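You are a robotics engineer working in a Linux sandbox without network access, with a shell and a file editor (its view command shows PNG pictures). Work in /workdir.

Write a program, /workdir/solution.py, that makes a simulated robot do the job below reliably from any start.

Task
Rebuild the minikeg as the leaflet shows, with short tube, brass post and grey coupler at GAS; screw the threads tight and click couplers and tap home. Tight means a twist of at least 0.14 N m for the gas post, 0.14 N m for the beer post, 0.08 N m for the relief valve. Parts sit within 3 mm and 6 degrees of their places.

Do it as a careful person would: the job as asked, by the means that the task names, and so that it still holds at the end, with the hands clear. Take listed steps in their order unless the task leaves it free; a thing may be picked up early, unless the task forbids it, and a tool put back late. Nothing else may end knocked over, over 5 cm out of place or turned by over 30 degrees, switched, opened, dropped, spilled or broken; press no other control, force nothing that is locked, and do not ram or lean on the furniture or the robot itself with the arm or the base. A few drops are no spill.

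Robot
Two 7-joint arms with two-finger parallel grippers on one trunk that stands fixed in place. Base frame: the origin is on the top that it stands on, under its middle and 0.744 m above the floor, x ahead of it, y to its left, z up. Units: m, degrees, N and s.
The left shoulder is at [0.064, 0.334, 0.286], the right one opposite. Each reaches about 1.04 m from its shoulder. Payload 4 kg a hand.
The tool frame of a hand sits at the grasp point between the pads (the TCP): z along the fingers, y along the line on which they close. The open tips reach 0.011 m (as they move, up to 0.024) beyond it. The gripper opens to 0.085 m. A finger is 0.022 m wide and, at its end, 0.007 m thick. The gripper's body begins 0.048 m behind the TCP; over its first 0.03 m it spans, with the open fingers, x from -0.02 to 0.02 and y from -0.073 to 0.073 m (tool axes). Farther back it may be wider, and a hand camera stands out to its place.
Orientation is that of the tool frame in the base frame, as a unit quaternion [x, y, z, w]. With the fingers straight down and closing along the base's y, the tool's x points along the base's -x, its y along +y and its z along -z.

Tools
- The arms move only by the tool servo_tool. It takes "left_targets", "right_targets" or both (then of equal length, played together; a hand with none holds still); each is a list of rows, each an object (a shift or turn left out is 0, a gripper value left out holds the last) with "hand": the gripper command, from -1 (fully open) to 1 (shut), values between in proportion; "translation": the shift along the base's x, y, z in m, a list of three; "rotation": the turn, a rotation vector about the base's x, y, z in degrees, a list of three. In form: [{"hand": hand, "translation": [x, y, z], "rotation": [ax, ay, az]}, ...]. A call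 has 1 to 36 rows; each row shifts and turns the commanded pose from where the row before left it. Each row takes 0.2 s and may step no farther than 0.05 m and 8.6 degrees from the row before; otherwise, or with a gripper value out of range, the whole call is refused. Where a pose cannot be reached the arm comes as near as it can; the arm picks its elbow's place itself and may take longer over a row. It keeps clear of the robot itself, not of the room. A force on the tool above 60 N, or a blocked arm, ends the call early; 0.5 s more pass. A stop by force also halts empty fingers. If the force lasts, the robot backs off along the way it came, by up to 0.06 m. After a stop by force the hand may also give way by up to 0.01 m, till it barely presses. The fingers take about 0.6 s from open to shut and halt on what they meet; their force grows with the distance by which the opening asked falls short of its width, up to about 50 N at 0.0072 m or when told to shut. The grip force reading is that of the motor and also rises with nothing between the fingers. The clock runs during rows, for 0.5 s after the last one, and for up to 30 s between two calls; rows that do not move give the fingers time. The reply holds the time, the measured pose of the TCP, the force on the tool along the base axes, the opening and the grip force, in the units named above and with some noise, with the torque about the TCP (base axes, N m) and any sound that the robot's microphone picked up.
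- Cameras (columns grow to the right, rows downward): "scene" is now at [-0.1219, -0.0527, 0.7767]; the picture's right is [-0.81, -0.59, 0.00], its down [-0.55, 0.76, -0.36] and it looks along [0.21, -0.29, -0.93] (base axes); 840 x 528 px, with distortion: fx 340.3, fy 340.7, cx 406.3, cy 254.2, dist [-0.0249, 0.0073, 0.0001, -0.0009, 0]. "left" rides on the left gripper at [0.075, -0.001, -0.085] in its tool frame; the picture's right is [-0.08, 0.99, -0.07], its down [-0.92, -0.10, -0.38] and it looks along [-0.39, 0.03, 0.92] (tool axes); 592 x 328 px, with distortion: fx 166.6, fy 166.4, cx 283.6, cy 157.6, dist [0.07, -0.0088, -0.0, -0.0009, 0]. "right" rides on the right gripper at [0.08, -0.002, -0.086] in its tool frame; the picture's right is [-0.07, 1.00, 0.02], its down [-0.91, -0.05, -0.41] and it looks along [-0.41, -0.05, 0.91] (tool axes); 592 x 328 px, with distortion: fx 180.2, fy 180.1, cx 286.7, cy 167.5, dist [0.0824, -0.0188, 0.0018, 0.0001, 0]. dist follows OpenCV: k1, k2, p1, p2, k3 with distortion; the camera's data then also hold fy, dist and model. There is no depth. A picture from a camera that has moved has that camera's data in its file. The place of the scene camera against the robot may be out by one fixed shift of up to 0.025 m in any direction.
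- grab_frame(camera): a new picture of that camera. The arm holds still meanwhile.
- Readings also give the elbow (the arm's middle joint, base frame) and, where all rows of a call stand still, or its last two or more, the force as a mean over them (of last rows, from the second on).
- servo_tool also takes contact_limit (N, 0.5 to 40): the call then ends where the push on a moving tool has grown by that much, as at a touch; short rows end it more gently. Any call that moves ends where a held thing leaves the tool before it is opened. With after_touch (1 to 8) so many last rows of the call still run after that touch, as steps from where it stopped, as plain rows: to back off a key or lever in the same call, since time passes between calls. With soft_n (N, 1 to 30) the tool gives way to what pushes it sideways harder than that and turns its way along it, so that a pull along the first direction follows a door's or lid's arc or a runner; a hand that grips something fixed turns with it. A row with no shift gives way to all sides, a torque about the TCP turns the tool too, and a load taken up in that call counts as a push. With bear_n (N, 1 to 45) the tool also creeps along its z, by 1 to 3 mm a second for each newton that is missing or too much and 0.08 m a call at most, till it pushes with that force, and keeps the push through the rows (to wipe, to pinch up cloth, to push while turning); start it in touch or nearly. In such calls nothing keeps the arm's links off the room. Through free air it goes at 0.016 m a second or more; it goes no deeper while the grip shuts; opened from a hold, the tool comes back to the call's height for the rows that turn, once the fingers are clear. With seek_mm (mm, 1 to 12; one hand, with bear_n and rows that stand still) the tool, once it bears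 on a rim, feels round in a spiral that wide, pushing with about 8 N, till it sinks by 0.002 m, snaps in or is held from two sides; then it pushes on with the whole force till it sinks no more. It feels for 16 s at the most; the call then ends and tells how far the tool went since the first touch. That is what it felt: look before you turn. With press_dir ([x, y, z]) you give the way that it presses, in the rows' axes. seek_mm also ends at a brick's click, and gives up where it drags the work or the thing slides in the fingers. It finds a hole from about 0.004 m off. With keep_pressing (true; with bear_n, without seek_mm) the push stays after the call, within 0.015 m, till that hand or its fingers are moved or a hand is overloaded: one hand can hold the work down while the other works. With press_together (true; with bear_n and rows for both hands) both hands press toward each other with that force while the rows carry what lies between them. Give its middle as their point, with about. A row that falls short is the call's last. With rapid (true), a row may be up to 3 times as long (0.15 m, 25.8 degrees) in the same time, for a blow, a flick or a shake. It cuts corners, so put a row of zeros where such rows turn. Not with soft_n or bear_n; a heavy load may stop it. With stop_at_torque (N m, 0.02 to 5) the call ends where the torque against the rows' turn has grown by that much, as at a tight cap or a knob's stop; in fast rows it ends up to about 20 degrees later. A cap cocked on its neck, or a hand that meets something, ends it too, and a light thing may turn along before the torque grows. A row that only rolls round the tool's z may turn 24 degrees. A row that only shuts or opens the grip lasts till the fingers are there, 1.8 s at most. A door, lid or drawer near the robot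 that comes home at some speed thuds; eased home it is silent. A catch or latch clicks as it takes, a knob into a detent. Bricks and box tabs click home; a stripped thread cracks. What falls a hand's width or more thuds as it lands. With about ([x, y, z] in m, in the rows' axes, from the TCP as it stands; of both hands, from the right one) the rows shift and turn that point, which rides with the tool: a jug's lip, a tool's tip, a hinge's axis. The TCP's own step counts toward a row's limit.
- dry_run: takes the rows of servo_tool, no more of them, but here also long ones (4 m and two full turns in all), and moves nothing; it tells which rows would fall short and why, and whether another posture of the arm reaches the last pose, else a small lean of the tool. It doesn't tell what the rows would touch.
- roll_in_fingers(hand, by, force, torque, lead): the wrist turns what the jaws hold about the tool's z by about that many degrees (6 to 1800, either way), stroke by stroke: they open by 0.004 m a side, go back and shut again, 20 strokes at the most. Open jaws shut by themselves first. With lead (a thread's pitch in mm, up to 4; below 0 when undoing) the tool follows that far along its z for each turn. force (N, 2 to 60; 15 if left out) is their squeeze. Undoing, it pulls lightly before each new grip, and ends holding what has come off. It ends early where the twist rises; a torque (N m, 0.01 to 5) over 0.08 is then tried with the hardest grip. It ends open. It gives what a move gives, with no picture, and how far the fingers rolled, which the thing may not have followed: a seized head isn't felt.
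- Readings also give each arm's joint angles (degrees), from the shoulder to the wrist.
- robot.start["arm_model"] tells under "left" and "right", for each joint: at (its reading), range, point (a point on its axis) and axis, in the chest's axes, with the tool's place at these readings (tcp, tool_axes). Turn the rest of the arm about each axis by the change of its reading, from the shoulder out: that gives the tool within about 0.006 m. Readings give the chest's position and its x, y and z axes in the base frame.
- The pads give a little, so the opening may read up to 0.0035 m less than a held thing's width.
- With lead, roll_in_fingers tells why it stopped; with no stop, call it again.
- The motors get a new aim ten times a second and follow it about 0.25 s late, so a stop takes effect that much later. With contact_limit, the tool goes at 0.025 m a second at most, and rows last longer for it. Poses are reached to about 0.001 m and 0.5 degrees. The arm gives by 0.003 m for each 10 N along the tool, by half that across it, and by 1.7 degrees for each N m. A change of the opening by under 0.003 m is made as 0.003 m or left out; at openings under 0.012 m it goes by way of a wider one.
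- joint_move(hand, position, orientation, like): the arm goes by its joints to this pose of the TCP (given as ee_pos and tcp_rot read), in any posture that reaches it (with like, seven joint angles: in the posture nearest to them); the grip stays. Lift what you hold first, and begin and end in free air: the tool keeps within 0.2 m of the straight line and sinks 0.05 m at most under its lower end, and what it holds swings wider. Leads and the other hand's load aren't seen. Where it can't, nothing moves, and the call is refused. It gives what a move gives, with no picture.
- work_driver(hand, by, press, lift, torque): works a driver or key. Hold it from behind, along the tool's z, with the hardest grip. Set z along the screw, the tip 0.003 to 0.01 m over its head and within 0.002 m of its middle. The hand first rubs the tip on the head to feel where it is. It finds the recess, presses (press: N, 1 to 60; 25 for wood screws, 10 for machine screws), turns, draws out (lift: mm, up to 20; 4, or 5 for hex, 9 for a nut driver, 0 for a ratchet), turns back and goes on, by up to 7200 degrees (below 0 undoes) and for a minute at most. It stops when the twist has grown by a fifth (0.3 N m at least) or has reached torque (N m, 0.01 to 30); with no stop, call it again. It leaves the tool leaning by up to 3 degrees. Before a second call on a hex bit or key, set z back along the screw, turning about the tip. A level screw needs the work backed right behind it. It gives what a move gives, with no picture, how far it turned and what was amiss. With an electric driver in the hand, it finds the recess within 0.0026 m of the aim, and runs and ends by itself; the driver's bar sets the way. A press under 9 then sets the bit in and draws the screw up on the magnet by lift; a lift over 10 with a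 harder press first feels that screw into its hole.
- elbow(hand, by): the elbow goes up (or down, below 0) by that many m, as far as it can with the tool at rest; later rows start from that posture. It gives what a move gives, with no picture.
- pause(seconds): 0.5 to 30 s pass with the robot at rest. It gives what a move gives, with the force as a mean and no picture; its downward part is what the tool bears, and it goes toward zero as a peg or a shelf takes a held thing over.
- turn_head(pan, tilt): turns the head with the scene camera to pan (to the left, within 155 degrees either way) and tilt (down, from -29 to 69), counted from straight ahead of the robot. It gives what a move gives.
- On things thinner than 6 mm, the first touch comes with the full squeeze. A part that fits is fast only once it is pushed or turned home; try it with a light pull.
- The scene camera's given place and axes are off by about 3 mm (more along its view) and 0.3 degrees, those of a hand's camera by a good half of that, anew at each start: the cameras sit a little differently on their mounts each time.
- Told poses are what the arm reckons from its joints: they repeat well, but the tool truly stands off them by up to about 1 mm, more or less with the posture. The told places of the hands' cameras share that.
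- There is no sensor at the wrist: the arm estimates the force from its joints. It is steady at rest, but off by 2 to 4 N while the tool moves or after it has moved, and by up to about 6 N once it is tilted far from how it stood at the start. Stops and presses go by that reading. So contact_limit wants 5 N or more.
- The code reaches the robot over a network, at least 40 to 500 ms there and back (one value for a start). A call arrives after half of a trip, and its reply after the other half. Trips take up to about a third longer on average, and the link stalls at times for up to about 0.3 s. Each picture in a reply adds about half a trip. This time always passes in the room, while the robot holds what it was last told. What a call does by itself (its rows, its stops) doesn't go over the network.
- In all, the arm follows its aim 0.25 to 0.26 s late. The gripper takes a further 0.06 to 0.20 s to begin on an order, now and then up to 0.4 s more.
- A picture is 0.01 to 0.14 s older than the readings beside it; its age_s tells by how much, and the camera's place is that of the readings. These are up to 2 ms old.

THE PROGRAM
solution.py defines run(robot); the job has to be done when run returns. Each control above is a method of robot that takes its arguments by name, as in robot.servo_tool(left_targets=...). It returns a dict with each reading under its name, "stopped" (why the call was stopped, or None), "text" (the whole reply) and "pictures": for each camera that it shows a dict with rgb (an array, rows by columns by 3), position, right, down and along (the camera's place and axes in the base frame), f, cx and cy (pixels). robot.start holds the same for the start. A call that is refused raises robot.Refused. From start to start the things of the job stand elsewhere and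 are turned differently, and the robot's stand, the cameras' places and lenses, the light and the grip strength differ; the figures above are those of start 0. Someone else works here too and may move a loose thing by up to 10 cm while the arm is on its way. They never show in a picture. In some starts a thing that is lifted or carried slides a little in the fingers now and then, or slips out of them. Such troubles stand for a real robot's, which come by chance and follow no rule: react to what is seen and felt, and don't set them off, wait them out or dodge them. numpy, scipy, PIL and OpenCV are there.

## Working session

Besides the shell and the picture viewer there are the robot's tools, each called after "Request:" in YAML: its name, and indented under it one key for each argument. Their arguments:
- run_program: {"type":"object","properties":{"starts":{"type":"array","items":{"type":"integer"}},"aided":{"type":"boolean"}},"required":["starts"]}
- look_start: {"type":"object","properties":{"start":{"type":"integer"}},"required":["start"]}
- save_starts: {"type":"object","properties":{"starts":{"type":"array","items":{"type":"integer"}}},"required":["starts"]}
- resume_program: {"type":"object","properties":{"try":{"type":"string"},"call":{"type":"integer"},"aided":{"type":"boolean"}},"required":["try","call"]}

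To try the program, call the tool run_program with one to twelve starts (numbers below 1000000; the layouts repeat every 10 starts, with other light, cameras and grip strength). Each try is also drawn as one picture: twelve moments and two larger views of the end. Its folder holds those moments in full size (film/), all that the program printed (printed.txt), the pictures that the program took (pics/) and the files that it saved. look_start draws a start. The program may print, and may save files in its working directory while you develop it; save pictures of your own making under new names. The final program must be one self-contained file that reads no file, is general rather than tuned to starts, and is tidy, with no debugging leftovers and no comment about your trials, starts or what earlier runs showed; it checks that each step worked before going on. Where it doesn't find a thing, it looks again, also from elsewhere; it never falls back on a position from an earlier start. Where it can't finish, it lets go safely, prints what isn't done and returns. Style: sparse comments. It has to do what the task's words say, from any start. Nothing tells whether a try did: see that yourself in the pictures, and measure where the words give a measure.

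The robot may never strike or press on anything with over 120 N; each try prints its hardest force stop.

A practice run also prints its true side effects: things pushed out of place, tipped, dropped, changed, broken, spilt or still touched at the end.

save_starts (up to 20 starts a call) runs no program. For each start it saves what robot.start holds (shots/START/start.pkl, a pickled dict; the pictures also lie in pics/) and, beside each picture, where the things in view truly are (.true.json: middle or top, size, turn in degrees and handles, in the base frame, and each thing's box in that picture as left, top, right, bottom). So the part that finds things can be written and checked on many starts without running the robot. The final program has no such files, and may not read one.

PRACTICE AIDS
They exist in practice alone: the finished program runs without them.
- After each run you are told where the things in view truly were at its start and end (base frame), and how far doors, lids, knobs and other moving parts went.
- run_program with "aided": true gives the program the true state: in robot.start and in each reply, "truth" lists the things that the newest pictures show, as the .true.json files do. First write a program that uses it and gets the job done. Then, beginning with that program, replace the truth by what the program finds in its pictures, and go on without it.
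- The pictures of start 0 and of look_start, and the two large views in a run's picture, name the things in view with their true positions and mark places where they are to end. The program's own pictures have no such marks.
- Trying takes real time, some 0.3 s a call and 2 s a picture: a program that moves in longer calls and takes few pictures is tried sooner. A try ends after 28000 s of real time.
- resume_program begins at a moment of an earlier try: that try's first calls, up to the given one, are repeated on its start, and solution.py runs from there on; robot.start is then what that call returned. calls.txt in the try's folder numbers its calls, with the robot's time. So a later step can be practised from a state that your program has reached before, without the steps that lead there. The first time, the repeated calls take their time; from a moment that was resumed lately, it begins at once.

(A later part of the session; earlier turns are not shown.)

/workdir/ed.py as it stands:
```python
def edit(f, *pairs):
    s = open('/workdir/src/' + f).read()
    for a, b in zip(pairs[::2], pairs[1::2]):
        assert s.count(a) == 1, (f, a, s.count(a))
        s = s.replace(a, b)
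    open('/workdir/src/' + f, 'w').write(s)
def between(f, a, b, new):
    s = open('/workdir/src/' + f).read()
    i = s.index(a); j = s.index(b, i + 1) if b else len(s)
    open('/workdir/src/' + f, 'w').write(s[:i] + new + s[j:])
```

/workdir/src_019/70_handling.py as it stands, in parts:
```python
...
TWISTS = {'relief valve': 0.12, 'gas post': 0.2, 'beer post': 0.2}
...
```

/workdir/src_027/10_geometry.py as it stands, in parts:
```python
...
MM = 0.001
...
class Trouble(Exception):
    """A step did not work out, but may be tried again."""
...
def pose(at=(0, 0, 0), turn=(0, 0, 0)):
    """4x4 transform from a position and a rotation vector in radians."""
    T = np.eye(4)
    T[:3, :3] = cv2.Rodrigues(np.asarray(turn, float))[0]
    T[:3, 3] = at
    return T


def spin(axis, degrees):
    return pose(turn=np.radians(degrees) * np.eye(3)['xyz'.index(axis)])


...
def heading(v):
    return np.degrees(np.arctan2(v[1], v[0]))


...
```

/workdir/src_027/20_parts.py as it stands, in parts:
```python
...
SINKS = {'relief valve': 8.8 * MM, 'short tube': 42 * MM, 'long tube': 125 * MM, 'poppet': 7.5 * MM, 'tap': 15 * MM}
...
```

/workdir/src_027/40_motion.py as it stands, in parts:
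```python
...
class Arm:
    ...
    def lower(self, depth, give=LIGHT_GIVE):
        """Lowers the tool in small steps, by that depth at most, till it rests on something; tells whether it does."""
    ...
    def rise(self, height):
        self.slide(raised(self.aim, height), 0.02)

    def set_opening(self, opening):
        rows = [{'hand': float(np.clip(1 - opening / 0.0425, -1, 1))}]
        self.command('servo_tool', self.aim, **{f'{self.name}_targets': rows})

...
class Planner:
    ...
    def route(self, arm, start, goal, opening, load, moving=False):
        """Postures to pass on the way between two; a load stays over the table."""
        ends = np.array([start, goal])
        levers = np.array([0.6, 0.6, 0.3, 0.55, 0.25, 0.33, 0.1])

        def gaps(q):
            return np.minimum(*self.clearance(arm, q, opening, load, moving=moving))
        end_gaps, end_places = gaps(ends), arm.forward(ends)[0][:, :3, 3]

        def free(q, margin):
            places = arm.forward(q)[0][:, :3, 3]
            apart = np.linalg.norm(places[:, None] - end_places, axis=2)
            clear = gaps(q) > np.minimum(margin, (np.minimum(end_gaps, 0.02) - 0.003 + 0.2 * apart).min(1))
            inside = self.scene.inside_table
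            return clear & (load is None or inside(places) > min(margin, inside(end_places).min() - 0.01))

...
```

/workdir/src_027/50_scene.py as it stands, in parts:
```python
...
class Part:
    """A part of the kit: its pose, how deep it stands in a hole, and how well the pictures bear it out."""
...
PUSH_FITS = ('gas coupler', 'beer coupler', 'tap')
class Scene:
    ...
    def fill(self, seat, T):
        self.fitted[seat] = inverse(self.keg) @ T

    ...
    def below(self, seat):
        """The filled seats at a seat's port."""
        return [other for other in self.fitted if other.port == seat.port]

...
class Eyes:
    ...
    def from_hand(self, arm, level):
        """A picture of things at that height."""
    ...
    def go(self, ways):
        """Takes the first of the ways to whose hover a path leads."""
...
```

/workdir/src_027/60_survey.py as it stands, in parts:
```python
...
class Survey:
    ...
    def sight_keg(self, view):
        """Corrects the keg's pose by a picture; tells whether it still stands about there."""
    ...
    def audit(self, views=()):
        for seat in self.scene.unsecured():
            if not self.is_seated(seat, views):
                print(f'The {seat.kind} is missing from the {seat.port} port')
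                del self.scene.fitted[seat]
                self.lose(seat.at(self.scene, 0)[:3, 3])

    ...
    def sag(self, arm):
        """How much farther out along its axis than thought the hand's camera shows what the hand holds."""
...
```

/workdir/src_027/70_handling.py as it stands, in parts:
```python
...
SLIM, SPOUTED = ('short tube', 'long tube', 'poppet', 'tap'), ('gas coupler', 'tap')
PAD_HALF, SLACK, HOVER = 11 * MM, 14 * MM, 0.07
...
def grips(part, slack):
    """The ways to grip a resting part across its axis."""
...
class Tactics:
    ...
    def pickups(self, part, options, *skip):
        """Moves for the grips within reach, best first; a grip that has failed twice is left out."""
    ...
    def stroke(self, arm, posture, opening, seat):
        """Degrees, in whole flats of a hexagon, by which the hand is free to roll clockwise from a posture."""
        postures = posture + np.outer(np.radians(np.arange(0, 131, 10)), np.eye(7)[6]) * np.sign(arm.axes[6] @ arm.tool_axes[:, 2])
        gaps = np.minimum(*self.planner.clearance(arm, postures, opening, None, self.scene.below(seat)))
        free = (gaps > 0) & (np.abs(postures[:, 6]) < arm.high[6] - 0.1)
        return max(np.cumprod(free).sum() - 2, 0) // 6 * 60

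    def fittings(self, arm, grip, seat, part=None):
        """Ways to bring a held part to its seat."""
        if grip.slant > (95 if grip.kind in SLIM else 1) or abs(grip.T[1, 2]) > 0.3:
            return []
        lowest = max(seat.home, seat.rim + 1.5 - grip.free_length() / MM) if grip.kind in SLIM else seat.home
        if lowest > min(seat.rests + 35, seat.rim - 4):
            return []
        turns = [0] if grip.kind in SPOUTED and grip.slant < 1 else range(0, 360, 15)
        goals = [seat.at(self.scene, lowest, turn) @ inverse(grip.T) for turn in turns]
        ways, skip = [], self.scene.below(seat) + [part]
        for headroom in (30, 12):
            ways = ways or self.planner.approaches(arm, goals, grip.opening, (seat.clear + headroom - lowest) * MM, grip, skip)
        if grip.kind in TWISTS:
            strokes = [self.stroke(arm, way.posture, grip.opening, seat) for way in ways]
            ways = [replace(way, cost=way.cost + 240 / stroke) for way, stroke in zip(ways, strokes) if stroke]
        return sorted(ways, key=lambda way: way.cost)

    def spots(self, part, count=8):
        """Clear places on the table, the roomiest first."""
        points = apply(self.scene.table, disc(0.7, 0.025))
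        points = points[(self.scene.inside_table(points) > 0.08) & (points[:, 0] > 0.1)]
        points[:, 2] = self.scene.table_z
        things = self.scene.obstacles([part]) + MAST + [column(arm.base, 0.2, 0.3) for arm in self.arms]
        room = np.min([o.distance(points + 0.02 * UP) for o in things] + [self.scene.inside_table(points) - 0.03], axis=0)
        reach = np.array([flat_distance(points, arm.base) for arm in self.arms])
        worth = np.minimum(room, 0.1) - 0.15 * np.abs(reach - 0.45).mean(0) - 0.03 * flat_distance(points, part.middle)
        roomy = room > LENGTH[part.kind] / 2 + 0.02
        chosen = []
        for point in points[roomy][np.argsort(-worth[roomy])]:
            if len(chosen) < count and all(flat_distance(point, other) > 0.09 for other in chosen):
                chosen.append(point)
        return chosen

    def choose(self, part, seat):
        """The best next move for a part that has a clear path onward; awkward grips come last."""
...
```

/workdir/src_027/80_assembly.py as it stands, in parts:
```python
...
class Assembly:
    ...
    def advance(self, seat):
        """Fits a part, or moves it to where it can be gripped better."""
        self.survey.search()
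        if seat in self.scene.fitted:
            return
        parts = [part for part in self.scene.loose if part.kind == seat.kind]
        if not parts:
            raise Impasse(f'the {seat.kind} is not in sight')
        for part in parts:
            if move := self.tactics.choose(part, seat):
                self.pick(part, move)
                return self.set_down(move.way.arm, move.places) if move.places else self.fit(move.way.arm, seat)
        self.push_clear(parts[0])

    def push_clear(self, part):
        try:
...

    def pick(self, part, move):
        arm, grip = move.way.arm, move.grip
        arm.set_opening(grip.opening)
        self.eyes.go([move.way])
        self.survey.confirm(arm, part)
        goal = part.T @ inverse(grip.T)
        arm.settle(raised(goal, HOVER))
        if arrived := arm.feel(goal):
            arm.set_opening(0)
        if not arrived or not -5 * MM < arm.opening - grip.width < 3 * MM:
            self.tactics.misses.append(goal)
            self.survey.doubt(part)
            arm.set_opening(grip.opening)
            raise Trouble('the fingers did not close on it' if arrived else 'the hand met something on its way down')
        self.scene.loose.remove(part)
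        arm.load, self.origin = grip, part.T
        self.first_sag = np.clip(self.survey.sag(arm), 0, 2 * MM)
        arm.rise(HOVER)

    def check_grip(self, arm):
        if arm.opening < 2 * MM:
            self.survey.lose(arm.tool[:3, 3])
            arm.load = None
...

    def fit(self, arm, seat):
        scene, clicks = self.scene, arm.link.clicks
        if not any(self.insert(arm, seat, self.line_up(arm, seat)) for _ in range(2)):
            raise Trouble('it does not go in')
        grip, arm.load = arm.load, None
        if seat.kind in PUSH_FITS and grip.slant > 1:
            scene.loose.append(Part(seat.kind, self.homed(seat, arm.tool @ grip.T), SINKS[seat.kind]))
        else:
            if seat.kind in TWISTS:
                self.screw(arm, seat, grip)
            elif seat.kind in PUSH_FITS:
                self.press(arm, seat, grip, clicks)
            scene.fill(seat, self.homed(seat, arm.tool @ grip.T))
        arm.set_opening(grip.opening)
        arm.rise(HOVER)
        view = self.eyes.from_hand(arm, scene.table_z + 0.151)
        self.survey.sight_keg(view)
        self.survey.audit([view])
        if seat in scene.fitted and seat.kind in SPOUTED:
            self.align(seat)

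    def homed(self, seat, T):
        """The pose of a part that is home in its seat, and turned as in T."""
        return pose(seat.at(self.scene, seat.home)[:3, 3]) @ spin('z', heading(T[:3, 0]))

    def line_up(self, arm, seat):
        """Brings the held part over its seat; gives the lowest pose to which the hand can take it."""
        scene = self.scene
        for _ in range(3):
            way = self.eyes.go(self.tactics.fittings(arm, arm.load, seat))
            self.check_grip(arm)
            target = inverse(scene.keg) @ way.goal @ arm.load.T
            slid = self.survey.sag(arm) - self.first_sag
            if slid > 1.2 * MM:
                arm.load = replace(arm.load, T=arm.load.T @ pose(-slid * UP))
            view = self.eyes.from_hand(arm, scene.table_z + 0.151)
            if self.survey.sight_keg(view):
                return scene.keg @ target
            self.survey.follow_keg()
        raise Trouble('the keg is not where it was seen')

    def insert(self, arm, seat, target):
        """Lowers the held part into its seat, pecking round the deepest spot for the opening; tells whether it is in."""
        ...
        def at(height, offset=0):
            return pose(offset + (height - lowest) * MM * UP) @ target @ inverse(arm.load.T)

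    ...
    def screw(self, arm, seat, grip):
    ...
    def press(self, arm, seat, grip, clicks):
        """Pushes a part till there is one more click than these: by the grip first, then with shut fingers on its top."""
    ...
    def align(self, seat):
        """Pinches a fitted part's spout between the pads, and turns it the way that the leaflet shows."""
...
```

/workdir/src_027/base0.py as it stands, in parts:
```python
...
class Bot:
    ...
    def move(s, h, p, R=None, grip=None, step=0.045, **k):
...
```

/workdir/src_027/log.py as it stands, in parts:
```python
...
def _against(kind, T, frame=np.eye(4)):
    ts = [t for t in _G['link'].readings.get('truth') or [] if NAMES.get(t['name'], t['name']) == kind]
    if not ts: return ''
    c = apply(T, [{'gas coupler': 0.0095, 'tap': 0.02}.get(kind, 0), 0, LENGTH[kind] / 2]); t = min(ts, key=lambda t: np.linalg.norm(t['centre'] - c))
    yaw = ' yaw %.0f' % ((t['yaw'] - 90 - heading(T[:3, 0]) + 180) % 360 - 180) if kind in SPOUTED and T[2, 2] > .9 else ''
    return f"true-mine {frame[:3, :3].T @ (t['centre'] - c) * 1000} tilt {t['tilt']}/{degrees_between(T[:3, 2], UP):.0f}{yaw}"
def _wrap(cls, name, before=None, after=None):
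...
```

```bash
cd /workdir && grep -n "SLIM\|SINKS\|homed" src/[1-9]*.py src/log.py src/drop.py && cat t20.py && cat src/log.py && cat ed.py
```

```text
src/20_parts.py:71:SINKS = {'relief valve': 8.8 * MM, 'short tube': 42 * MM, 'long tube': 125 * MM, 'poppet': 7.5 * MM, 'tap': 15 * MM}
src/55_match.py:44:        sinks = {kind: min(SINKS[kind], depth) for kind in kinds if kind in SINKS}
src/70_handling.py:14:SLIM, SPOUTED = ('short tube', 'long tube', 'poppet', 'tap'), ('gas coupler', 'tap')
src/70_handling.py:133:        if grip.slant > (95 if grip.kind in SLIM else 1) or abs(grip.T[1, 2]) > 0.3:
src/70_handling.py:135:        lowest = max(seat.home, seat.rim + 1.5 - grip.free_length() / MM) if grip.kind in SLIM else seat.home
src/80_assembly.py:120:            scene.loose.append(Part(seat.kind, self.homed(seat, arm.tool @ grip.T), SINKS[seat.kind]))
src/80_assembly.py:126:            scene.fill(seat, self.homed(seat, arm.tool @ grip.T))
src/80_assembly.py:135:    def homed(self, seat, T):
src/drop.py:11:    want = key not in _D['done'] and _rng().random() < (0.85 if part.kind in SLIM else 0.35)
from dev import *
import time
def one(eyes, part, seat):
    sc = eyes.scene; T = Tactics(eyes.planner); line = seat.kind.replace(' ', '')[:6] + ':'
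    try:
        for i in range(7):
            m = T.choose(part, seat)
            if not m:
                w, sh = T.shove(part); line += f' S{w.arm.name[0]}{np.linalg.norm(sh)*100:.0f}'; part.T = pose(sh) @ part.T; continue
            arm = m.way.arm; eyes.link.readings[arm.name + '_gripper_width'] = m.grip.opening
            line += f' {arm.name[0]}{m.grip.slant:.0f}' + '!' * bool(m.grip.opening - m.grip.width < .01) + ''
            eyes.go([m.way]); sc.loose.remove(part); arm.load = m.grip; eyes.link.readings[arm.name + '_gripper_width'] = m.grip.width; line += '^'
            if m.places is None:
                w = eyes.go(T.fittings(arm, m.grip, seat)); arm.load = None
                if seat.kind in TWISTS: line += f'/{T.stroke(arm, w.posture, m.grip.opening, seat)}'
                if seat.kind == 'tap' and m.grip.slant > 1:
                    part = Part('tap', pose(seat.at(sc, seat.home)[:3, 3]) @ spin('z', heading((w.goal @ m.grip.T)[:3, 0])), SINKS['tap'])
                    q, ok = arm.solve(raised(w.goal, HOVER)[None], w.hover[None]); arm.swing(q[0]); sc.loose.append(part); continue
                break
            w = eyes.go(T.setdowns(arm, m.grip, m.places)); arm.load = None; part = Part(part.kind, m.places[w.index]); sc.loose.append(part)
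        else: line += ' LOOP'
    except Trouble as e:
        line += ' ' + str(e).upper()
    for a in eyes.arms: a.load = None
    if part in sc.loose: sc.loose.remove(part)
    return line
def plan(r, eyes):
    sc = eyes.scene; log = []
    for seat in STEPS:
        log.append(one(eyes, [p for p in sc.loose if p.kind == seat.kind][0], seat)); sc.fitted[seat] = inverse(sc.keg) @ seat.at(sc, seat.home)
        if seat.kind in SPOUTED:
            holds = [from_above(SPOUT, side) @ spin('y', lean) @ pose((5 * MM - tip_reach(SPOUT_WIDTH)) * UP) for side in (0, 180) for lean in (0, 15, -15, 30, -30)]
            ways = eyes.handiest(seat.at(sc, seat.home) @ holds, 0.04, 0.06); log[-1] += ' P' + ','.join(f'{w.arm.name[0]}{w.index}' for w in ways[:3])
    return log
if __name__ == '__main__':
    for run in sets('016')[int(sys.argv[1])::2]:
        r, eyes = staged(run); t0 = time.time()
        print(run[-2:], ' | '.join(plan(r, eyes)).replace('^', ''), round(r.t), round(time.time() - t0))


import pickle, time as _time, traceback as _tb
np.set_printoptions(precision=1, suppress=True, linewidth=200)
REC = dict(pics=[], tag=[], calls=[], n=0)
NAMES = {'short dip tube': 'short tube', 'long dip tube': 'long tube', 'keg tap': 'tap'}
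_G = {}
import builtins as _b
def print(*a):
    if 'f' not in _G: _G['f'] = open('log.txt', 'w')
    _b.print(*a, file=_G['f'], flush=True)
    if str(a[0]).startswith(('Trouble', 'Stopped', 'END', 'The ')): _b.print(*a)
_call = Link.call
def _logged(self, control, **a):
    REC['n'] += 1; _G['link'] = self
    if self.readings['clock'] > _G.get('cap', 4500): raise SystemError('dev time cap')
    reply = _call(self, control, **a)
    REC['calls'].append((REC['n'], control, a, '/'.join(REC['tag']), {k: v for k, v in reply.items() if k not in ('pictures', 'text')}))
    if control == 'grab_frame':
        e = _G['eyes']; sc = e.scene
        REC['pics'].append(dict(camera=a['camera'], n=REC['n'], tag='/'.join(REC['tag']), truth=reply.get('truth'), read={k: v for k, v in self.readings.items() if k.endswith(('ee_pos', 'tcp_rot', 'width', 'angles', 'clock'))},
            load={m.name: m.load and dict(vars(m.load)) for m in e.arms}, fix={m.name: m.camera_fix for m in e.arms}, scene=(sc.table_z, sc.table, sc.leaflet, None if sc.keg is None else sc.keg.copy()),
            blocks=[(b.T, b.half) for b in sc.blocks], loose=[(p.kind, p.T, p.buried) for p in sc.loose], fitted=[(STEPS.index(s), T) for s, T in sc.fitted.items()]))
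        for m in e.arms:
            if m.load and m.name == a['camera'] and reply.get('truth'): print('      load truth', m.load.kind, 'pic', len(REC['pics']), 'open %.1f' % (m.opening * 1000), _against(m.load.kind, m.tool @ m.load.T, m.tool))
    extra = [l for l in reply.get('text', '').split('\n') if l and not l.startswith(('clock', 'left_', 'right_', 'chest ', 'head pan', 'left joints allow', 'right joints allow', 'stops so far', 'strokes'))]
    if control == 'roll_in_fingers':
        m = _G['eyes'].arms[a['hand'] == 'right']; _G['rolled'] = _G.get('rolled', 0) + reply.get('fingers rolled', 0)
        extra = [] if len(extra) == 1 and _G['rolled'] > 130 else extra + [f"sum {_G['rolled']} q7 {np.degrees(m.joints[6]):.0f} open {m.opening * 1000:.1f} at {m.tool[:3, 3] * 1000} F {m.reading('ft_force')}"]
    if extra and control != 'grab_frame': print('      [%d %s]' % (REC['n'], control), ' | '.join(extra)[:400])
    return reply
Link.call = _logged
def _against(kind, T, frame=np.eye(4)):
    ts = [t for t in _G['link'].readings.get('truth') or [] if NAMES.get(t['name'], t['name']) == kind]
    if not ts: return ''
    c = apply(T, [{'gas coupler': 0.0095, 'tap': 0.02}.get(kind, 0), 0, LENGTH[kind] / 2]); t = min(ts, key=lambda t: np.linalg.norm(t['centre'] - c))
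    yaw = ' yaw %.0f' % ((t['yaw'] - 90 - heading(T[:3, 0]) + 180) % 360 - 180) if kind in SPOUTED and T[2, 2] > .9 else ''
    return f"true-mine {frame[:3, :3].T @ (t['centre'] - c) * 1000} tilt {t['tilt']}/{degrees_between(T[:3, 2], UP):.0f}{yaw}"
def _wrap(cls, name, before=None, after=None):
    f = getattr(cls, name, None)
    if f is None: return
    def g(self, *a, **k):
        REC['tag'].append(name)
        if before: print('  ' * (len(REC['tag']) - 1) + f"{name} t={_G['link'].readings['clock']:.0f} n={REC['n']} pic={len(REC['pics'])}", before(self, *a))
        try: r = f(self, *a, **k)
        finally: REC['tag'].pop()
        if after: print('  ' * (len(REC['tag']) + 1) + name + ' ->', after(self, r, *a))
        return r
    setattr(cls, name, g)
_init = Eyes.__init__
def _eyes(self, link, *a): _G['eyes'] = self; _G['link'] = link; REC['start'] = dict(link.robot.start); _init(self, link, *a)
Eyes.__init__ = _eyes
def _part(p): return f"{p.kind} {p.middle * 1000} tilt {degrees_between(p.T[:3, 2], UP):.0f} share {p.share:.2f} ev {p.evidence:.0f} {_against(p.kind, p.T)}"
def _ex0(s, site, kinds): _G['known'] = list(s.scene.loose); return f'{site.spot * 1000} {site.depth:.3f} promise {site.promise:.2f}'
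def _delta(A, B): return f"{(B - A)[:3, 3] * 1000} {np.degrees(turn_between(A, B))}"
def _keg(s, T):
    t = [t for t in _G['link'].readings.get('truth') or [] if t['name'] == 'party minikeg']
    return f"{T[:3, 3] * 1000} {heading(T[:3, 0]):.1f} " + (f"true {t[0]['centre'][:2]} {t[0]['foot_top_z'][0]} {t[0]['yaw']}" if t else '')
def _c0(s, arm, part): _G['T'] = part.middle; return ''
def _s0(s, *a): _G['rolled'] = 0; return ''
def _l0(s, arm, *a): _G['L'] = arm.load.T; return ''
_wrap(Survey, 'calibrate', lambda s: '', lambda s, r: _keg(s, s.scene.keg) + ''.join(' ' + _delta(np.eye(4), m.camera_fix) for m in s.arms))
_wrap(Survey, 'touch', None, lambda s, r, tops: f'{r * 1000:.1f} seen {tops[0][2] * 1000:.1f}')
_wrap(Assembly, 'align', lambda s, seat: _against(seat.kind, seat.at(s.scene, seat.home)))
_wrap(Survey, 'search')
_wrap(Survey, 'busy_sites', lambda s, v, a: f'{a.spot * 1000} {a.radius} {s.missing()}', lambda s, r, *a: [round(float(q.promise), 2) for q in r])
_wrap(Survey, 'examine', _ex0, lambda s, r, *a: r and _part(r))
_wrap(Survey, 'confirm', _c0, lambda s, r, arm, p: f"moved {(p.middle - _G['T']) * 1000} {_against(p.kind, p.T)}")
def _k0(s, v): _G['K'] = s.scene.keg
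_sk = Survey.sight_keg
def _sight(s, v):
    K = s.scene.keg; r = _sk(s, v); print('      sight_keg', r, _delta(K, s.scene.keg) + ' %.2f %.0f' % support([v], s.scene.keg_solids(), s.scene.keg)); return r
Survey.sight_keg = _sight
_wrap(Survey, 'sag', None, lambda s, r, arm: '%.1f' % (r * 1000))
_wrap(Survey, 'shows_seated', None, lambda s, r, v, seat: f'{seat.kind} {seat.port} {r}')
_wrap(Survey, 'spout_error', None, lambda s, r, seat: f'{r:.1f} ' + _against(seat.kind, seat.at(s.scene, seat.home)))
_wrap(Survey, 'audit')
_wrap(Survey, 'follow_keg', lambda s: '', lambda s, r: _keg(s, s.scene.keg))
_low = Arm.lower
def _lower(m, *a):
    r = _low(m, *a)
    if m.load and 'insert' in REC['tag']: print('        lower', r, 'foot', (inverse(_G['eyes'].scene.keg) @ m.tool @ m.load.T)[:3, 3] * 1000, 'F', m.reading('ft_force'), 'n', REC['n'])
    return r
Arm.lower = _lower
_ease = Arm.ease_off
def _ease_off(m):
    if 'press' in REC['tag']: print('        pressed give %.1f' % (m.give * 1000), 'z %.1f' % (m.tool[2, 3] * 1000), 'F', m.reading('ft_force'))
    _ease(m)
Arm.ease_off = _ease_off
_wrap(Assembly, 'insert')
_wrap(Assembly, 'press', lambda s, arm, *a: 'z %.1f' % (arm.tool[2, 3] * 1000))
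_wrap(Eyes, 'sweep')
_wrap(Assembly, 'advance', lambda s, seat: f'{seat.kind} {seat.port}')
_wrap(Assembly, 'pick', lambda s, p, m: f'{p.kind} {m.way.arm.name} slant {m.grip.slant:.0f} open {m.grip.opening * 1000:.0f} q {np.degrees(m.way.posture).round()}')
_wrap(Assembly, 'set_down', lambda s, *a: '')
_wrap(Assembly, 'fit', lambda s, *a: '', lambda s, r, arm, seat: _against(seat.kind, seat.at(s.scene, seat.home)))
_wrap(Assembly, 'screw', _s0)
_wrap(Assembly, 'recover', lambda s, *a: '')
_run = run
def run(robot):
    t0 = _time.process_time()
    try: _run(robot)
    except Exception as e: print('CRASH', _tb.format_exc()); _b.print('CRASH', repr(e))
    finally:
        pickle.dump(REC, open('rec.pkl', 'wb')); import resource; print('END t=%.0f calls %d pics %d cpu %.0f rss %.0f' % (_G['link'].readings['clock'], REC['n'], len(REC['pics']), _time.process_time() - t0, resource.getrusage(0).ru_maxrss / 1024))
def edit(f, *pairs):
    s = open('/workdir/src/' + f).read()
    for a, b in zip(pairs[::2], pairs[1::2]):
        assert s.count(a) == 1, (f, a, s.count(a))
        s = s.replace(a, b)
    open('/workdir/src/' + f, 'w').write(s)
def between(f, a, b, new):
    s = open('/workdir/src/' + f).read()
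    i = s.index(a); j = s.index(b, i + 1) if b else len(s)
    open('/workdir/src/' + f, 'w').write(s[:i] + new + s[j:])
```

```bash
cd /workdir && cat > e.py <<'EOF'
from ed import *
edit('70_handling.py',
"SLIM, SPOUTED = ('short tube', 'long tube', 'poppet', 'tap'), ('gas coupler', 'tap')",
"SLIM, SPOUTED = ('relief valve', 'short tube', 'long tube', 'poppet', 'tap'), ('gas coupler', 'tap')",
"""        if grip.kind in TWISTS:
            strokes""",
"""        if grip.kind in TWISTS and grip.slant < 1:
            strokes""",
"""    def spots(self, part, count=8):""",
'''    def on_thread(self, part, seat):
        """A grip from above, with room to roll, for a part that already stands on its thread."""
        seated = Part(seat.kind, seat.at(self.scene, seat.rests))
        if seat.kind not in TWISTS or np.linalg.norm(part.spine - seated.spine, axis=1).max() > 5 * MM:
            return None
        moves = self.pickups(part, [grip for grip in grips(part, SLACK) if grip.slant < 1], *self.scene.below(seat))
        strokes = [self.stroke(move.way.arm, move.way.posture, move.grip.opening, seat) for move in moves]
        costs = [move.way.cost + 240 / stroke if stroke else np.inf for move, stroke in zip(moves, strokes)]
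        return moves[np.argmin(costs)] if any(strokes) else None

    def spots(self, part, count=8):''')
edit('80_assembly.py',
"""        for part in parts:
            if move := self.tactics.choose(part, seat):
""",
"""        for part in parts:
            if move := self.tactics.on_thread(part, seat):
                self.grasp(part, move)
                move.way.arm.lower(3 * MM)
                return self.fasten(move.way.arm, seat, self.eyes.link.clicks)
            if move := self.tactics.choose(part, seat):
""",
"""    def pick(self, part, move):
""",
"""    def grasp(self, part, move):
""",
"""        arm.load, self.origin = grip, part.T
        self.first_sag = np.clip(self.survey.sag(arm), 0, 2 * MM)
        arm.rise(HOVER)
""",
"""        arm.load, self.origin = grip, part.T

    def pick(self, part, move):
        self.grasp(part, move)
        self.first_sag = np.clip(self.survey.sag(move.way.arm), 0, 2 * MM)
        move.way.arm.rise(HOVER)
""")
between('80_assembly.py', "    def fit(self, arm, seat):", "    def line_up(", '''    def fit(self, arm, seat):
        clicks = arm.link.clicks
        if not any(self.insert(arm, seat, self.line_up(arm, seat)) for _ in range(2)):
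            raise Trouble('it does not go in')
        self.fasten(arm, seat, clicks)

    def fasten(self, arm, seat, clicks):
        """Takes a part home in its seat and lets go; from a slanted grip it is left there, to be gripped from above."""
        scene, grip, arm.load = self.scene, arm.load, None
        if seat.home < seat.rests and grip.slant > 1:
            scene.loose.append(Part(seat.kind, self.seated(seat, seat.rests, arm.tool @ grip.T), (seat.rim - seat.rests) * MM))
        else:
            if seat.kind in TWISTS:
                self.screw(arm, seat, grip)
            elif seat.kind in PUSH_FITS:
                self.press(arm, seat, grip, clicks)
            scene.fill(seat, self.seated(seat, seat.home, arm.tool @ grip.T))
        arm.set_opening(grip.opening)
        arm.rise(HOVER)
        view = self.eyes.from_hand(arm, scene.table_z + 0.151)
        self.survey.sight_keg(view)
        self.survey.audit([view])
        if seat in scene.fitted and seat.kind in SPOUTED:
            self.align(seat)

    def seated(self, seat, height, T):
        """The pose of a part that stands at that height in its seat, and is turned as in T."""
        return pose(seat.at(self.scene, height)[:3, 3]) @ spin('z', heading(T[:3, 0]))

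''')
edit('40_motion.py',
'"""Postures to pass on the way between two; a load stays over the table."""',
'"""Postures to pass on the way between two; a load stays over the table, and if possible well within its edges."""',
"return clear & (load is None or inside(places) > min(margin, inside(end_places).min() - 0.01))",
"return clear & (load is None or inside(places) > min(10 * margin - 0.07, inside(end_places).min() - margin))")
edit('log.py', "_wrap(Assembly, 'pick',", "_wrap(Assembly, 'grasp',", "_wrap(Assembly, 'fit', lambda s, *a: '', lambda s, r, arm, seat: _against(seat.kind, seat.at(s.scene, seat.home)))", "_wrap(Assembly, 'fit', lambda s, *a: '')\n_wrap(Assembly, 'fasten', None, lambda s, r, arm, seat, c: _against(seat.kind, seat.at(s.scene, seat.home)))")
s = open('t20.py').read()
s = s.replace("""            m = T.choose(part, seat)
""", """            if m := T.on_thread(part, seat):
                eyes.link.readings[m.way.arm.name + '_gripper_width'] = m.grip.opening; eyes.go([m.way]); line += f' T{m.way.arm.name[0]}/{T.stroke(m.way.arm, m.way.posture, m.grip.opening, seat)}'; break
            m = T.choose(part, seat)
""").replace("if seat.kind in TWISTS: line", "if seat.kind in TWISTS and m.grip.slant < 1: line").replace("if seat.kind == 'tap' and m.grip.slant > 1:", "if seat.home < seat.rests and m.grip.slant > 1:").replace("Part('tap', pose(seat.at(sc, seat.home)[:3, 3]) @ spin('z', heading((w.goal @ m.grip.T)[:3, 0])), SINKS['tap'])", "Part(seat.kind, pose(seat.at(sc, seat.rests)[:3, 3]) @ spin('z', heading((w.goal @ m.grip.T)[:3, 0])), (seat.rim - seat.rests) * MM)")
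open('t20.py', 'w').write(s)
EOF
python3 e.py && export OMP_NUM_THREADS=1 && (python3 t20.py 0 > o0.txt 2>&1 & python3 t20.py 1 > o1.txt 2>&1; wait); cat o0.txt o1.txt
```

```text
30 relief: r110 r60 Tl/120 | shortt: r0 | longtu: l0 | poppet: r0 | poppet: l0 | gaspos: r60 r0/120 | beerpo: r120 r60 r0/120 | gascou: r63 r0 Pr5,r7,r9 | beerco: r114 r64 r0 | tap: l0 Pl0,l2,l1 339 19
32 relief: r70 Tr/120 | shortt: r0 | longtu: r0 | poppet: r0 | poppet: r0 | gaspos: r110 r60 r0/120 | beerpo: r60 r0/120 | gascou: r64 r0 Pr0,r2,r1 | beerco: r64 r0 | tap: r0 Pr0,r2,r4 258 16
34 relief: r70 Tl/120 | shortt: r60 | longtu: r0 | poppet: r0 | poppet: r0 | gaspos: r60 r0/120 | beerpo: r60 r0/120 | gascou: r64 r0 Pr0,r2,r1 | beerco: r74 r64 r0 | tap: r0 Pr0,r2,r1 273 15
36 relief: r80 Tl/120 | shortt: r0 | longtu: r0 | poppet: r0 | poppet: r0 | gaspos: r60 r0/120 | beerpo: l60 l0/120 | gascou: r114 r63 l0 Pr5,r7,r9 | beerco: r64 r0 | tap: r0 Pr5,r6,r8 281 16
38 relief: r80 Tr/120 | shortt: r0 | longtu: r0 | poppet: r0 | poppet: r0 | gaspos: r60 r0/120 | beerpo: r60 r0/120 | gascou: r63 r0 Pr0,r2,r1 | beerco: l64 r0 | tap: r0 Pr0,r2,r1 270 17
31 relief: r50 Tr/120 | shortt: r0 | longtu: r0 | poppet: r0 | poppet: r0 | gaspos: r110 l60 l0/120 | beerpo: r100 r60 r0/120 | gascou: r64 r0 Pr0,r2,r1 | beerco: r64 r0 | tap: r0 Pr0,r2,r1 265 16
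33 relief: r135! r60 Tr/120 | shortt: r15 | longtu: l0 | poppet: r80 | poppet: l15 | gaspos: l30! r0/120 | beerpo: l70 r60 r0/120 | gascou: r104 r63 r0 Pr0,r2,r1 | beerco: l64 l0 | tap: r0 Pr5,r6,r7 403 22
35 relief: l90 Tl/120 | shortt: r0 | longtu: r0 | poppet: r0 | poppet: r0 | gaspos: l60 l0/120 | beerpo: r60 l0/120 | gascou: r64 l0 Pl1,l0,l5 | beerco: r64 l0 | tap: r0 Pr0,r2,r4 335 15
37 relief: r90! Tl/120 | shortt: r0 | longtu: r0 | poppet: r0 | poppet: r0 | gaspos: l60 r0/120 | beerpo: r100 r60 r0/120 | gascou: r63 r0 Pr5,r6,r7 | beerco: r64 r0 | tap: r0 Pr0,r1,r2 284 17
39 relief: r60 Tr/120 | shortt: r0 | longtu: r0 | poppet: r0 | poppet: r0 | gaspos: r60 r0/120 | beerpo: r60 l0/120 | gascou: r64 r0 Pr5,r7,r6 | beerco: r124 r54 r0 | tap: r0 Pr0,r2,r4 247 16
```

```bash
cd /workdir && ./mk.sh src/log.py
```

```text
2453 solution.py
```

Request:
run_program:
  starts: [85,86,87,88,89]

```text
start 85: the program ran to its end; ended at 1574 s after 677 calls; force stops 0; side effects: none; picture: runs/028_start85/film.png
truly, at the start (base frame, m): party minikeg middle [0.219, -0.206, 0.076], turned 87.0 degrees; short dip tube middle [0.299, -0.376, 0.02], turned 5.0 degrees; long dip tube middle [0.171, 0.007, 0.065], turned 41.0 degrees; poppet middle [0.198, 0.063, 0.051], turned 38.0 degrees; gas post middle [0.364, 0.074, 0.011], turned 61.0 degrees; gas coupler middle [0.364, -0.454, 0.011], turned -118.0 degrees; beer post middle [0.385, -0.076, 0.011], turned 95.0 degrees; beer coupler middle [0.397, -0.319, 0.014], turned -111.0 degrees; relief valve middle [0.243, -0.364, 0.008], turned 58.0 degrees; keg tap middle [0.242, 0.111, 0.059], turned 65.0 degrees
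truly, at the end (base frame, m): party minikeg middle [0.22, -0.206, 0.076], turned 86.0 degrees; gas post middle [0.216, -0.264, 0.165], turned -60.0 degrees; gas coupler middle [0.207, -0.263, 0.192], turned 86.0 degrees; beer post middle [0.224, -0.148, 0.165], turned 46.0 degrees; beer coupler middle [0.224, -0.148, 0.192], turned 44.0 degrees; relief valve middle [0.252, -0.208, 0.158], turned 30.0 degrees; keg tap middle [0.244, -0.15, 0.235], turned 86.0 degrees; low oak block middle [0.096, -0.485, 0.008], turned 41.0 degrees
END t=1574 calls 677 pics 117 cpu 128 rss 465

start 86: the program ran to its end; ended at 898 s after 402 calls; force stops 0; side effects: none; picture: runs/028_start86/film.png
truly, at the start (base frame, m): party minikeg middle [0.236, -0.266, 0.073], turned 98.0 degrees; short dip tube middle [0.326, -0.634, 0.017], turned 37.0 degrees; poppet middle [0.448, -0.34, 0.016], turned -17.0 degrees; long dip tube middle [0.171, -0.073, 0.063], turned 169.0 degrees; poppet middle [0.207, -0.022, 0.049], turned -140.0 degrees; gas post middle [0.329, -0.144, 0.008], turned -35.0 degrees; gas coupler middle [0.337, -0.425, 0.008], turned 16.0 degrees; beer post middle [0.418, 0.005, 0.008], turned -36.0 degrees; beer coupler middle [0.368, -0.556, 0.011], turned 72.0 degrees; relief valve middle [0.364, -0.503, 0.005], turned -27.0 degrees; keg tap middle [0.259, 0.017, 0.057], turned 55.0 degrees; low oak block middle [0.254, -0.574, 0.005], turned 87.0 degrees
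truly, at the end (base frame, m): party minikeg middle [0.236, -0.266, 0.073], turned 98.0 degrees; short dip tube middle [0.326, -0.634, 0.017], turned 37.0 degrees; poppet middle [0.448, -0.34, 0.016], turned -17.0 degrees; long dip tube middle [0.171, -0.073, 0.063], turned 169.0 degrees; poppet middle [0.207, -0.022, 0.049], turned -140.0 degrees; gas post middle [0.329, -0.144, 0.008], turned -35.0 degrees; gas coupler middle [0.337, -0.425, 0.008], turned 16.0 degrees; beer post middle [0.418, 0.005, 0.008], turned -36.0 degrees; beer coupler middle [0.368, -0.556, 0.011], turned 72.0 degrees; relief valve middle [0.363, -0.505, 0.005], turned -123.0 degrees; keg tap middle [0.259, 0.017, 0.057], turned 55.0 degrees; low oak block middle [0.254, -0.574, 0.005], turned 87.0 degrees; leaflet middle [-0.052, -0.628, 0.128], turned 90.0 degrees
Trouble with the relief valve: the keg is not where it was seen
Trouble with the relief valve: the keg is not where it was seen
Trouble with the relief valve: the keg is not where it was seen
Trouble with the relief valve: the keg is not where it was seen
Trouble with the relief valve: the keg is not where it was seen
Stopped: the relief valve could not be fitted. Not fitted: relief valve (lid), short tube (GAS), long tube (BEER), poppet (GAS), poppet (BEER), gas post (GAS), beer post (BEER), gas coupler (GAS), beer coupler (BEER), tap (BEER)
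END t=898 calls 402 pics 112 cpu 158 rss 489

start 87: the program ran to its end; ended at 1433 s after 564 calls; force stops 0; side effects: hb relief on the floor; picture: runs/028_start87/film.png
truly, at the start (base frame, m): party minikeg middle [0.265, -0.3, 0.074], turned -143.0 degrees; short dip tube middle [0.264, -0.664, 0.019], turned 165.0 degrees; poppet middle [0.385, -0.557, 0.017], turned -100.0 degrees; long dip tube middle [0.194, -0.083, 0.064], turned 100.0 degrees; poppet middle [0.18, -0.023, 0.05], turned 79.0 degrees; gas post middle [0.353, 0.055, 0.01], turned -160.0 degrees; gas coupler middle [0.361, -0.617, 0.009], turned -18.0 degrees; beer post middle [0.317, -0.069, 0.01], turned 177.0 degrees; beer coupler middle [0.427, -0.536, 0.012], turned 69.0 degrees; keg tap middle [0.187, 0.042, 0.058], turned 102.0 degrees; low oak block middle [0.197, -0.56, 0.007], turned 61.0 degrees
truly, at the end (base frame, m): party minikeg middle [0.265, -0.3, 0.074], turned -143.0 degrees; short dip tube middle [0.264, -0.664, 0.019], turned 165.0 degrees; poppet middle [0.385, -0.557, 0.017], turned -100.0 degrees; long dip tube middle [0.194, -0.083, 0.064], turned 100.0 degrees; poppet middle [0.18, -0.023, 0.05], turned 79.0 degrees; gas post middle [0.353, 0.055, 0.01], turned -160.0 degrees; gas coupler middle [0.361, -0.617, 0.009], turned -18.0 degrees; beer post middle [0.317, -0.069, 0.01], turned 177.0 degrees; beer coupler middle [0.427, -0.536, 0.012], turned 69.0 degrees; keg tap middle [0.187, 0.042, 0.058], turned 102.0 degrees; low oak block middle [0.197, -0.56, 0.007], turned 61.0 degrees; leaflet middle [-0.079, -0.623, 0.129], turned 85.0 degrees
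Trouble with the relief valve: it has fallen off its thread
Stopped: the relief valve is not in sight. Not fitted: relief valve (lid), short tube (GAS), long tube (BEER), poppet (GAS), poppet (BEER), gas post (GAS), beer post (BEER), gas coupler (GAS), beer coupler (BEER), tap (BEER)
END t=1432 calls 564 pics 137 cpu 215 rss 466

start 88: the program ran to its end; ended at 1616 s after 770 calls; force stops 0; side effects: none; picture: runs/028_start88/film.png
truly, at the start (base frame, m): party minikeg middle [0.29, -0.29, 0.075], turned -22.0 degrees; short dip tube middle [0.194, -0.517, 0.019], turned 28.0 degrees; poppet middle [0.336, -0.583, 0.018], turned 178.0 degrees; long dip tube middle [0.226, -0.065, 0.065], turned -52.0 degrees; poppet middle [0.223, -0.003, 0.051], turned 152.0 degrees; gas post middle [0.465, -0.489, 0.01], turned -64.0 degrees; gas coupler middle [0.392, -0.602, 0.01], turned 79.0 degrees; beer post middle [0.373, -0.003, 0.01], turned -40.0 degrees; beer coupler middle [0.354, 0.113, 0.013], turned -35.0 degrees; relief valve middle [0.465, -0.605, 0.007], turned -47.0 degrees; keg tap middle [0.239, 0.06, 0.059], turned 94.0 degrees; leaflet middle [0.05, -0.617, 0.13], turned 94.0 degrees; low oak block middle [0.26, -0.588, 0.007], turned 85.0 degrees; high oak block middle [0.223, -0.003, 0.017], turned 94.0 degrees
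truly, at the end (base frame, m): party minikeg middle [0.29, -0.29, 0.075], turned -22.0 degrees; gas post middle [0.236, -0.268, 0.165], turned 87.0 degrees; gas coupler middle [0.24, -0.259, 0.192], turned -22.0 degrees; beer post middle [0.344, -0.311, 0.165], turned 134.0 degrees; beer coupler middle [0.344, -0.311, 0.192], turned 179.0 degrees; relief valve middle [0.278, -0.319, 0.157], turned -103.0 degrees; keg tap middle [0.336, -0.33, 0.234], turned -22.0 degrees; leaflet middle [0.05, -0.617, 0.13], turned 94.0 degrees; low oak block middle [0.26, -0.588, 0.007], turned 85.0 degrees
Trouble with the relief valve: the keg is not where it was seen
Trouble with the relief valve: it has slipped out of the hand
Trouble with the beer coupler: it has slipped out of the hand
END t=1616 calls 770 pics 144 cpu 146 rss 465

start 89: the program ran to its end; ended at 1799 s after 794 calls; force stops 0; side effects: none; picture: runs/028_start89/film.png
truly, at the start (base frame, m): party minikeg middle [0.299, -0.28, 0.073], turned 57.0 degrees; short dip tube middle [0.177, -0.537, 0.017], turned -176.0 degrees; poppet middle [0.268, -0.66, 0.016], turned -53.0 degrees; long dip tube middle [0.223, -0.04, 0.063], turned 2.0 degrees; poppet middle [0.199, 0.016, 0.049], turned 169.0 degrees; gas post middle [0.38, 0.026, 0.008], turned 52.0 degrees; gas coupler middle [0.463, -0.592, 0.008], turned -171.0 degrees; beer post middle [0.422, -0.066, 0.008], turned -23.0 degrees; beer coupler middle [0.407, -0.475, 0.011], turned -131.0 degrees; relief valve middle [0.481, -0.478, 0.005], turned -171.0 degrees; keg tap middle [0.192, 0.081, 0.057], turned 113.0 degrees; low oak block middle [0.307, -0.525, 0.025], turned 79.0 degrees; high oak block middle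 [0.199, 0.016, 0.015], turned 113.0 degrees
truly, at the end (base frame, m): party minikeg middle [0.301, -0.281, 0.073], turned 58.0 degrees; gas post middle [0.27, -0.33, 0.163], turned 125.0 degrees; gas coupler middle [0.262, -0.324, 0.19], turned 55.0 degrees; beer post middle [0.332, -0.232, 0.163], turned 141.0 degrees; beer coupler middle [0.332, -0.232, 0.19], turned 178.0 degrees; relief valve middle [0.328, -0.298, 0.155], turned -50.0 degrees; keg tap middle [0.348, -0.242, 0.232], turned 57.0 degrees; leaflet middle [0.053, -0.655, 0.128], turned 94.0 degrees; low oak block middle [0.307, -0.525, 0.025], turned 80.0 degrees
Trouble with the gas post: it has slipped out of the hand
Trouble with the beer coupler: it has slipped out of the hand
Trouble with the beer coupler: it has slipped out of the hand
END t=1799 calls 794 pics 152 cpu 141 rss 464
```

```bash
cd /workdir && cp -r runs/028_start* data/; for s in 85 86 87 88 89; do echo "=== $s"; awk '/^advance/{c++} /advance.*short tube/{exit} c>0' data/028_start$s/log.txt | grep -v "examine\|busy_sites" | cut -c1-200 | head -32; done
```

```text
=== 85
advance t=420 n=166 pic=45 relief valve lid
  grasp t=420 n=166 pic=45 relief valve left slant 90 open 34 q [75. 77.  0. 22. -0. 81. 47.]
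    confirm t=442 n=172 pic=45 
      confirm -> moved [ 0.5 -0.  -0. ] 
    sag -> -0.2
  fit t=451 n=178 pic=47 
      sag -> -0.1
      sight_keg True [ 0.8 -0.1 -0. ] [0. 0. 0.] 0.70 31
        lower False foot [ -0.1 -32.  149.7] F [1.2 1.2 0.7] n 190
        lower False foot [  0.2 -32.  148.6] F [1.3 1.  2.7] n 191
      sight_keg True [-0.3  0.1  0. ] [ 0.   0.  -0.1] 0.52 44
      fasten -> 
advance t=472 n=194 pic=50 relief valve lid
  grasp t=472 n=194 pic=50 relief valve left slant 0 open 34 q [70. 41.  0. 69.  0. 70. 23.]
    confirm t=482 n=198 pic=50 
      confirm -> moved [ 0.1 -1.1 -0. ] 
    screw t=490 n=204 pic=51 
      [205 roll_in_fingers] fingers rolled: 120.0 | sum 120.0 q7 125 open 29.5 at [ 251.7 -207.8  183.7] F [-0.2  0.4  0.1]
      [227 roll_in_fingers] fingers rolled: 88.0 | stopped: the twist at the wrist rose to the torque asked for | sum 1408.0 q7 65 open 29.5 at [ 253.1 -208.4  178.7] F [-0.3  0.4  0.6]
      sight_keg True [ 0.7 -0.1 -0. ] [ 0.   0.  -0.2] 0.67 453
    fasten -> 
=== 86
advance t=453 n=167 pic=49 relief valve lid
  grasp t=453 n=167 pic=49 relief valve right slant 80 open 34 q [-52.  38. -30. 135.  88.  18. -84.]
    confirm t=469 n=170 pic=49 
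      confirm -> moved [ 0.3  0.3 -0. ] 
    sag -> -0.4
  fit t=478 n=176 pic=51 
      sag -> 0.1
      sight_keg False [0. 0. 0.] [0. 0. 0.] 0.21 478
    follow_keg t=486 n=181 pic=53 
      follow_keg -> [ 237.  -266.6   -4. ] 97.7 
      sag -> 0.4
      sight_keg False [0. 0. 0.] [0. 0. 0.] 0.20 480
    follow_keg t=499 n=188 pic=56 
      follow_keg -> [ 237.2 -266.8   -4. ] 97.7 
      sag -> -0.2
      sight_keg False [0. 0. 0.] [0. 0. 0.] 0.21 473
    follow_keg t=511 n=195 pic=59 
      follow_keg -> [ 237.3 -266.7   -4. ] 97.6 
Trouble with the relief valve: the keg is not where it was seen
recover t=518 n=198 pic=60 
  set_down t=521 n=199 pic=60 
advance t=541 n=210 pic=60 relief valve lid
  grasp t=550 n=215 pic=62 relief valve right slant 80 open 34 q [-52.  38. -30. 135.  88.  18. -88.]
    confirm t=557 n=218 pic=62 
      confirm -> moved [ 0.5 -0.  -0. ] 
    sag -> -0.0
  fit t=566 n=224 pic=64 
      sag -> 0.3
      sight_keg False [0. 0. 0.] [0. 0. 0.] 0.21 473
    follow_keg t=574 n=229 pic=66 
      follow_keg -> [ 237.2 -266.7   -4. ] 97.6 
      sag -> 0.2
=== 87
advance t=537 n=194 pic=52 relief valve lid
  grasp t=537 n=194 pic=52 relief valve right slant 90 open 27 q [-70.  35.   0. 140.   2.  25.  91.]
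    confirm t=549 n=197 pic=52 
      confirm -> moved [ 0.3 -0.3 -0. ] 
    sag -> -0.1
  fit t=558 n=203 pic=54 
      sag -> 0.3
      sight_keg True [-1.6 -5.1 -0. ] [ 0.  0. -0.] 0.40 76
        lower True foot [  0.6 -31.7 151.4] F [-0.2  2.5  2.4] n 216
        lower True foot [  0.6 -31.6 151.4] F [-0.6  2.4  2.4] n 218
      sight_keg False [0. 0. 0.] [0. 0. 0.] 0.27 501
      fasten -> 
advance t=583 n=221 pic=57 relief valve lid
  grasp t=583 n=221 pic=57 relief valve left slant 0 open 34 q [73. 51.  0. 50.  0. 79. 10.]
    confirm t=603 n=229 pic=57 
      confirm -> moved [-0.6  0.   0. ] 
    screw t=612 n=235 pic=58 
      [236 roll_in_fingers] fingers rolled: 120.0 | sum 120.0 q7 118 open 29.1 at [ 243.5 -278.6  183.3] F [1.2 0.4 1.5]
      [239 servo_tool] heard: thud, thud
      [240 roll_in_fingers] fingers rolled: 0.0 | stopped: the jaws are shut, and hold nothing | sum 240.0 q7 7 open 0.0 at [ 244.4 -278.2  181.1] F [ 1.2  0.8 -0.4]
Trouble with the relief valve: it has fallen off its thread
recover t=639 n=240 pic=58 
advance t=640 n=241 pic=58 relief valve lid
Stopped: the relief valve is not in sight. Not fitted: relief valve (lid), short tube (GAS), long tube (BEER), poppet (GAS), poppet (BEER), gas post (GAS), beer post (BEER), gas coupler (GAS), beer co
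recover t=1420 n=560 pic=137 
END t=1432 calls 564 pics 137 cpu 215 rss 466
=== 88
advance t=334 n=149 pic=45 relief valve lid
  grasp t=334 n=149 pic=45 relief valve right slant 80 open 34 q [-32.  41.   0. 109.   8.  20. -23.]
    confirm t=346 n=152 pic=45 
      confirm -> moved [-0. -0. -0.] 
    sag -> 0.8
  fit t=354 n=158 pic=47 
      sag -> 0.7
      sight_keg False [0. 0. 0.] [0. 0. 0.] 0.34 252
    follow_keg t=360 n=163 pic=49 
      follow_keg -> [ 290.  -290.    -2.4] -21.9 
      sag -> 1.2
      sight_keg False [0. 0. 0.] [0. 0. 0.] 0.30 330
    follow_keg t=371 n=170 pic=52 
      follow_keg -> [ 289.9 -289.7   -2.4] -22.0 
      sag -> 0.7
      sight_keg False [0. 0. 0.] [0. 0. 0.] 0.23 341
    follow_keg t=381 n=177 pic=55 
      follow_keg -> [ 289.8 -289.7   -2.4] -22.0 
Trouble with the relief valve: the keg is not where it was seen
recover t=386 n=180 pic=56 
  set_down t=389 n=181 pic=56 
advance t=404 n=191 pic=56 relief valve lid
  grasp t=409 n=195 pic=58 relief valve right slant 80 open 34 q [-32.  41.   0. 109.   9.  21. -27.]
    confirm t=414 n=197 pic=58 
      confirm -> moved [-0.2  0.2 -0. ] 
    sag -> 0.8
  fit t=422 n=203 pic=60 
      [206 joint_move] stopped (right hand): the held thing left the tool; the commanded pose is now the measured one
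Trouble with the relief valve: it has slipped out of the hand
recover t=430 n=206 pic=60 
  set_down t=431 n=207 pic=60 
advance t=431 n=207 pic=60 relief valve lid
=== 89
advance t=391 n=156 pic=45 relief valve lid
  grasp t=391 n=156 pic=45 relief valve right slant 60 open 34 q [-12.  60.   0.  71.  10.  78.  16.]
    confirm t=403 n=159 pic=45 
      confirm -> moved [-1.3 -0.   0. ] 
    sag -> 0.4
  fit t=412 n=165 pic=47 
      sag -> -0.8
      sight_keg True [ 0.5 -2.5 -0. ] [0.  0.  0.2] 0.68 137
        lower False foot [ -0.3 -31.9 149.8] F [-0.3 -1.  -1.1] n 176
        lower False foot [  0.1 -32.6 147.5] F [ 2.1 -0.6 -3. ] n 177
      sight_keg True [-0.1  0.8  0. ] [0.  0.  0.1] 0.65 132
      fasten -> 
advance t=434 n=180 pic=50 relief valve lid
  grasp t=434 n=180 pic=50 relief valve right slant 0 open 34 q [  6.   5.   0. 128.  -0.  47. 141.]
    confirm t=440 n=183 pic=50 
      confirm -> moved [-0.6  1.1 -0. ] 
    screw t=449 n=189 pic=51 
      [190 roll_in_fingers] fingers rolled: 120.0 | sum 120.0 q7 22 open 29.7 at [ 327.2 -297.2  182.1] F [-0.5 -0.7 -0.7]
      [212 roll_in_fingers] fingers rolled: 87.0 | stopped: the twist at the wrist rose to the torque asked for | sum 1407.0 q7 86 open 29.0 at [ 327.8 -298.8  177.6] F [ 0.  -2.3  0.4]
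      sight_keg True [ 0.7 -0.4 -0. ] [ 0.   0.  -0.7] 0.71 391
    fasten -> 
```

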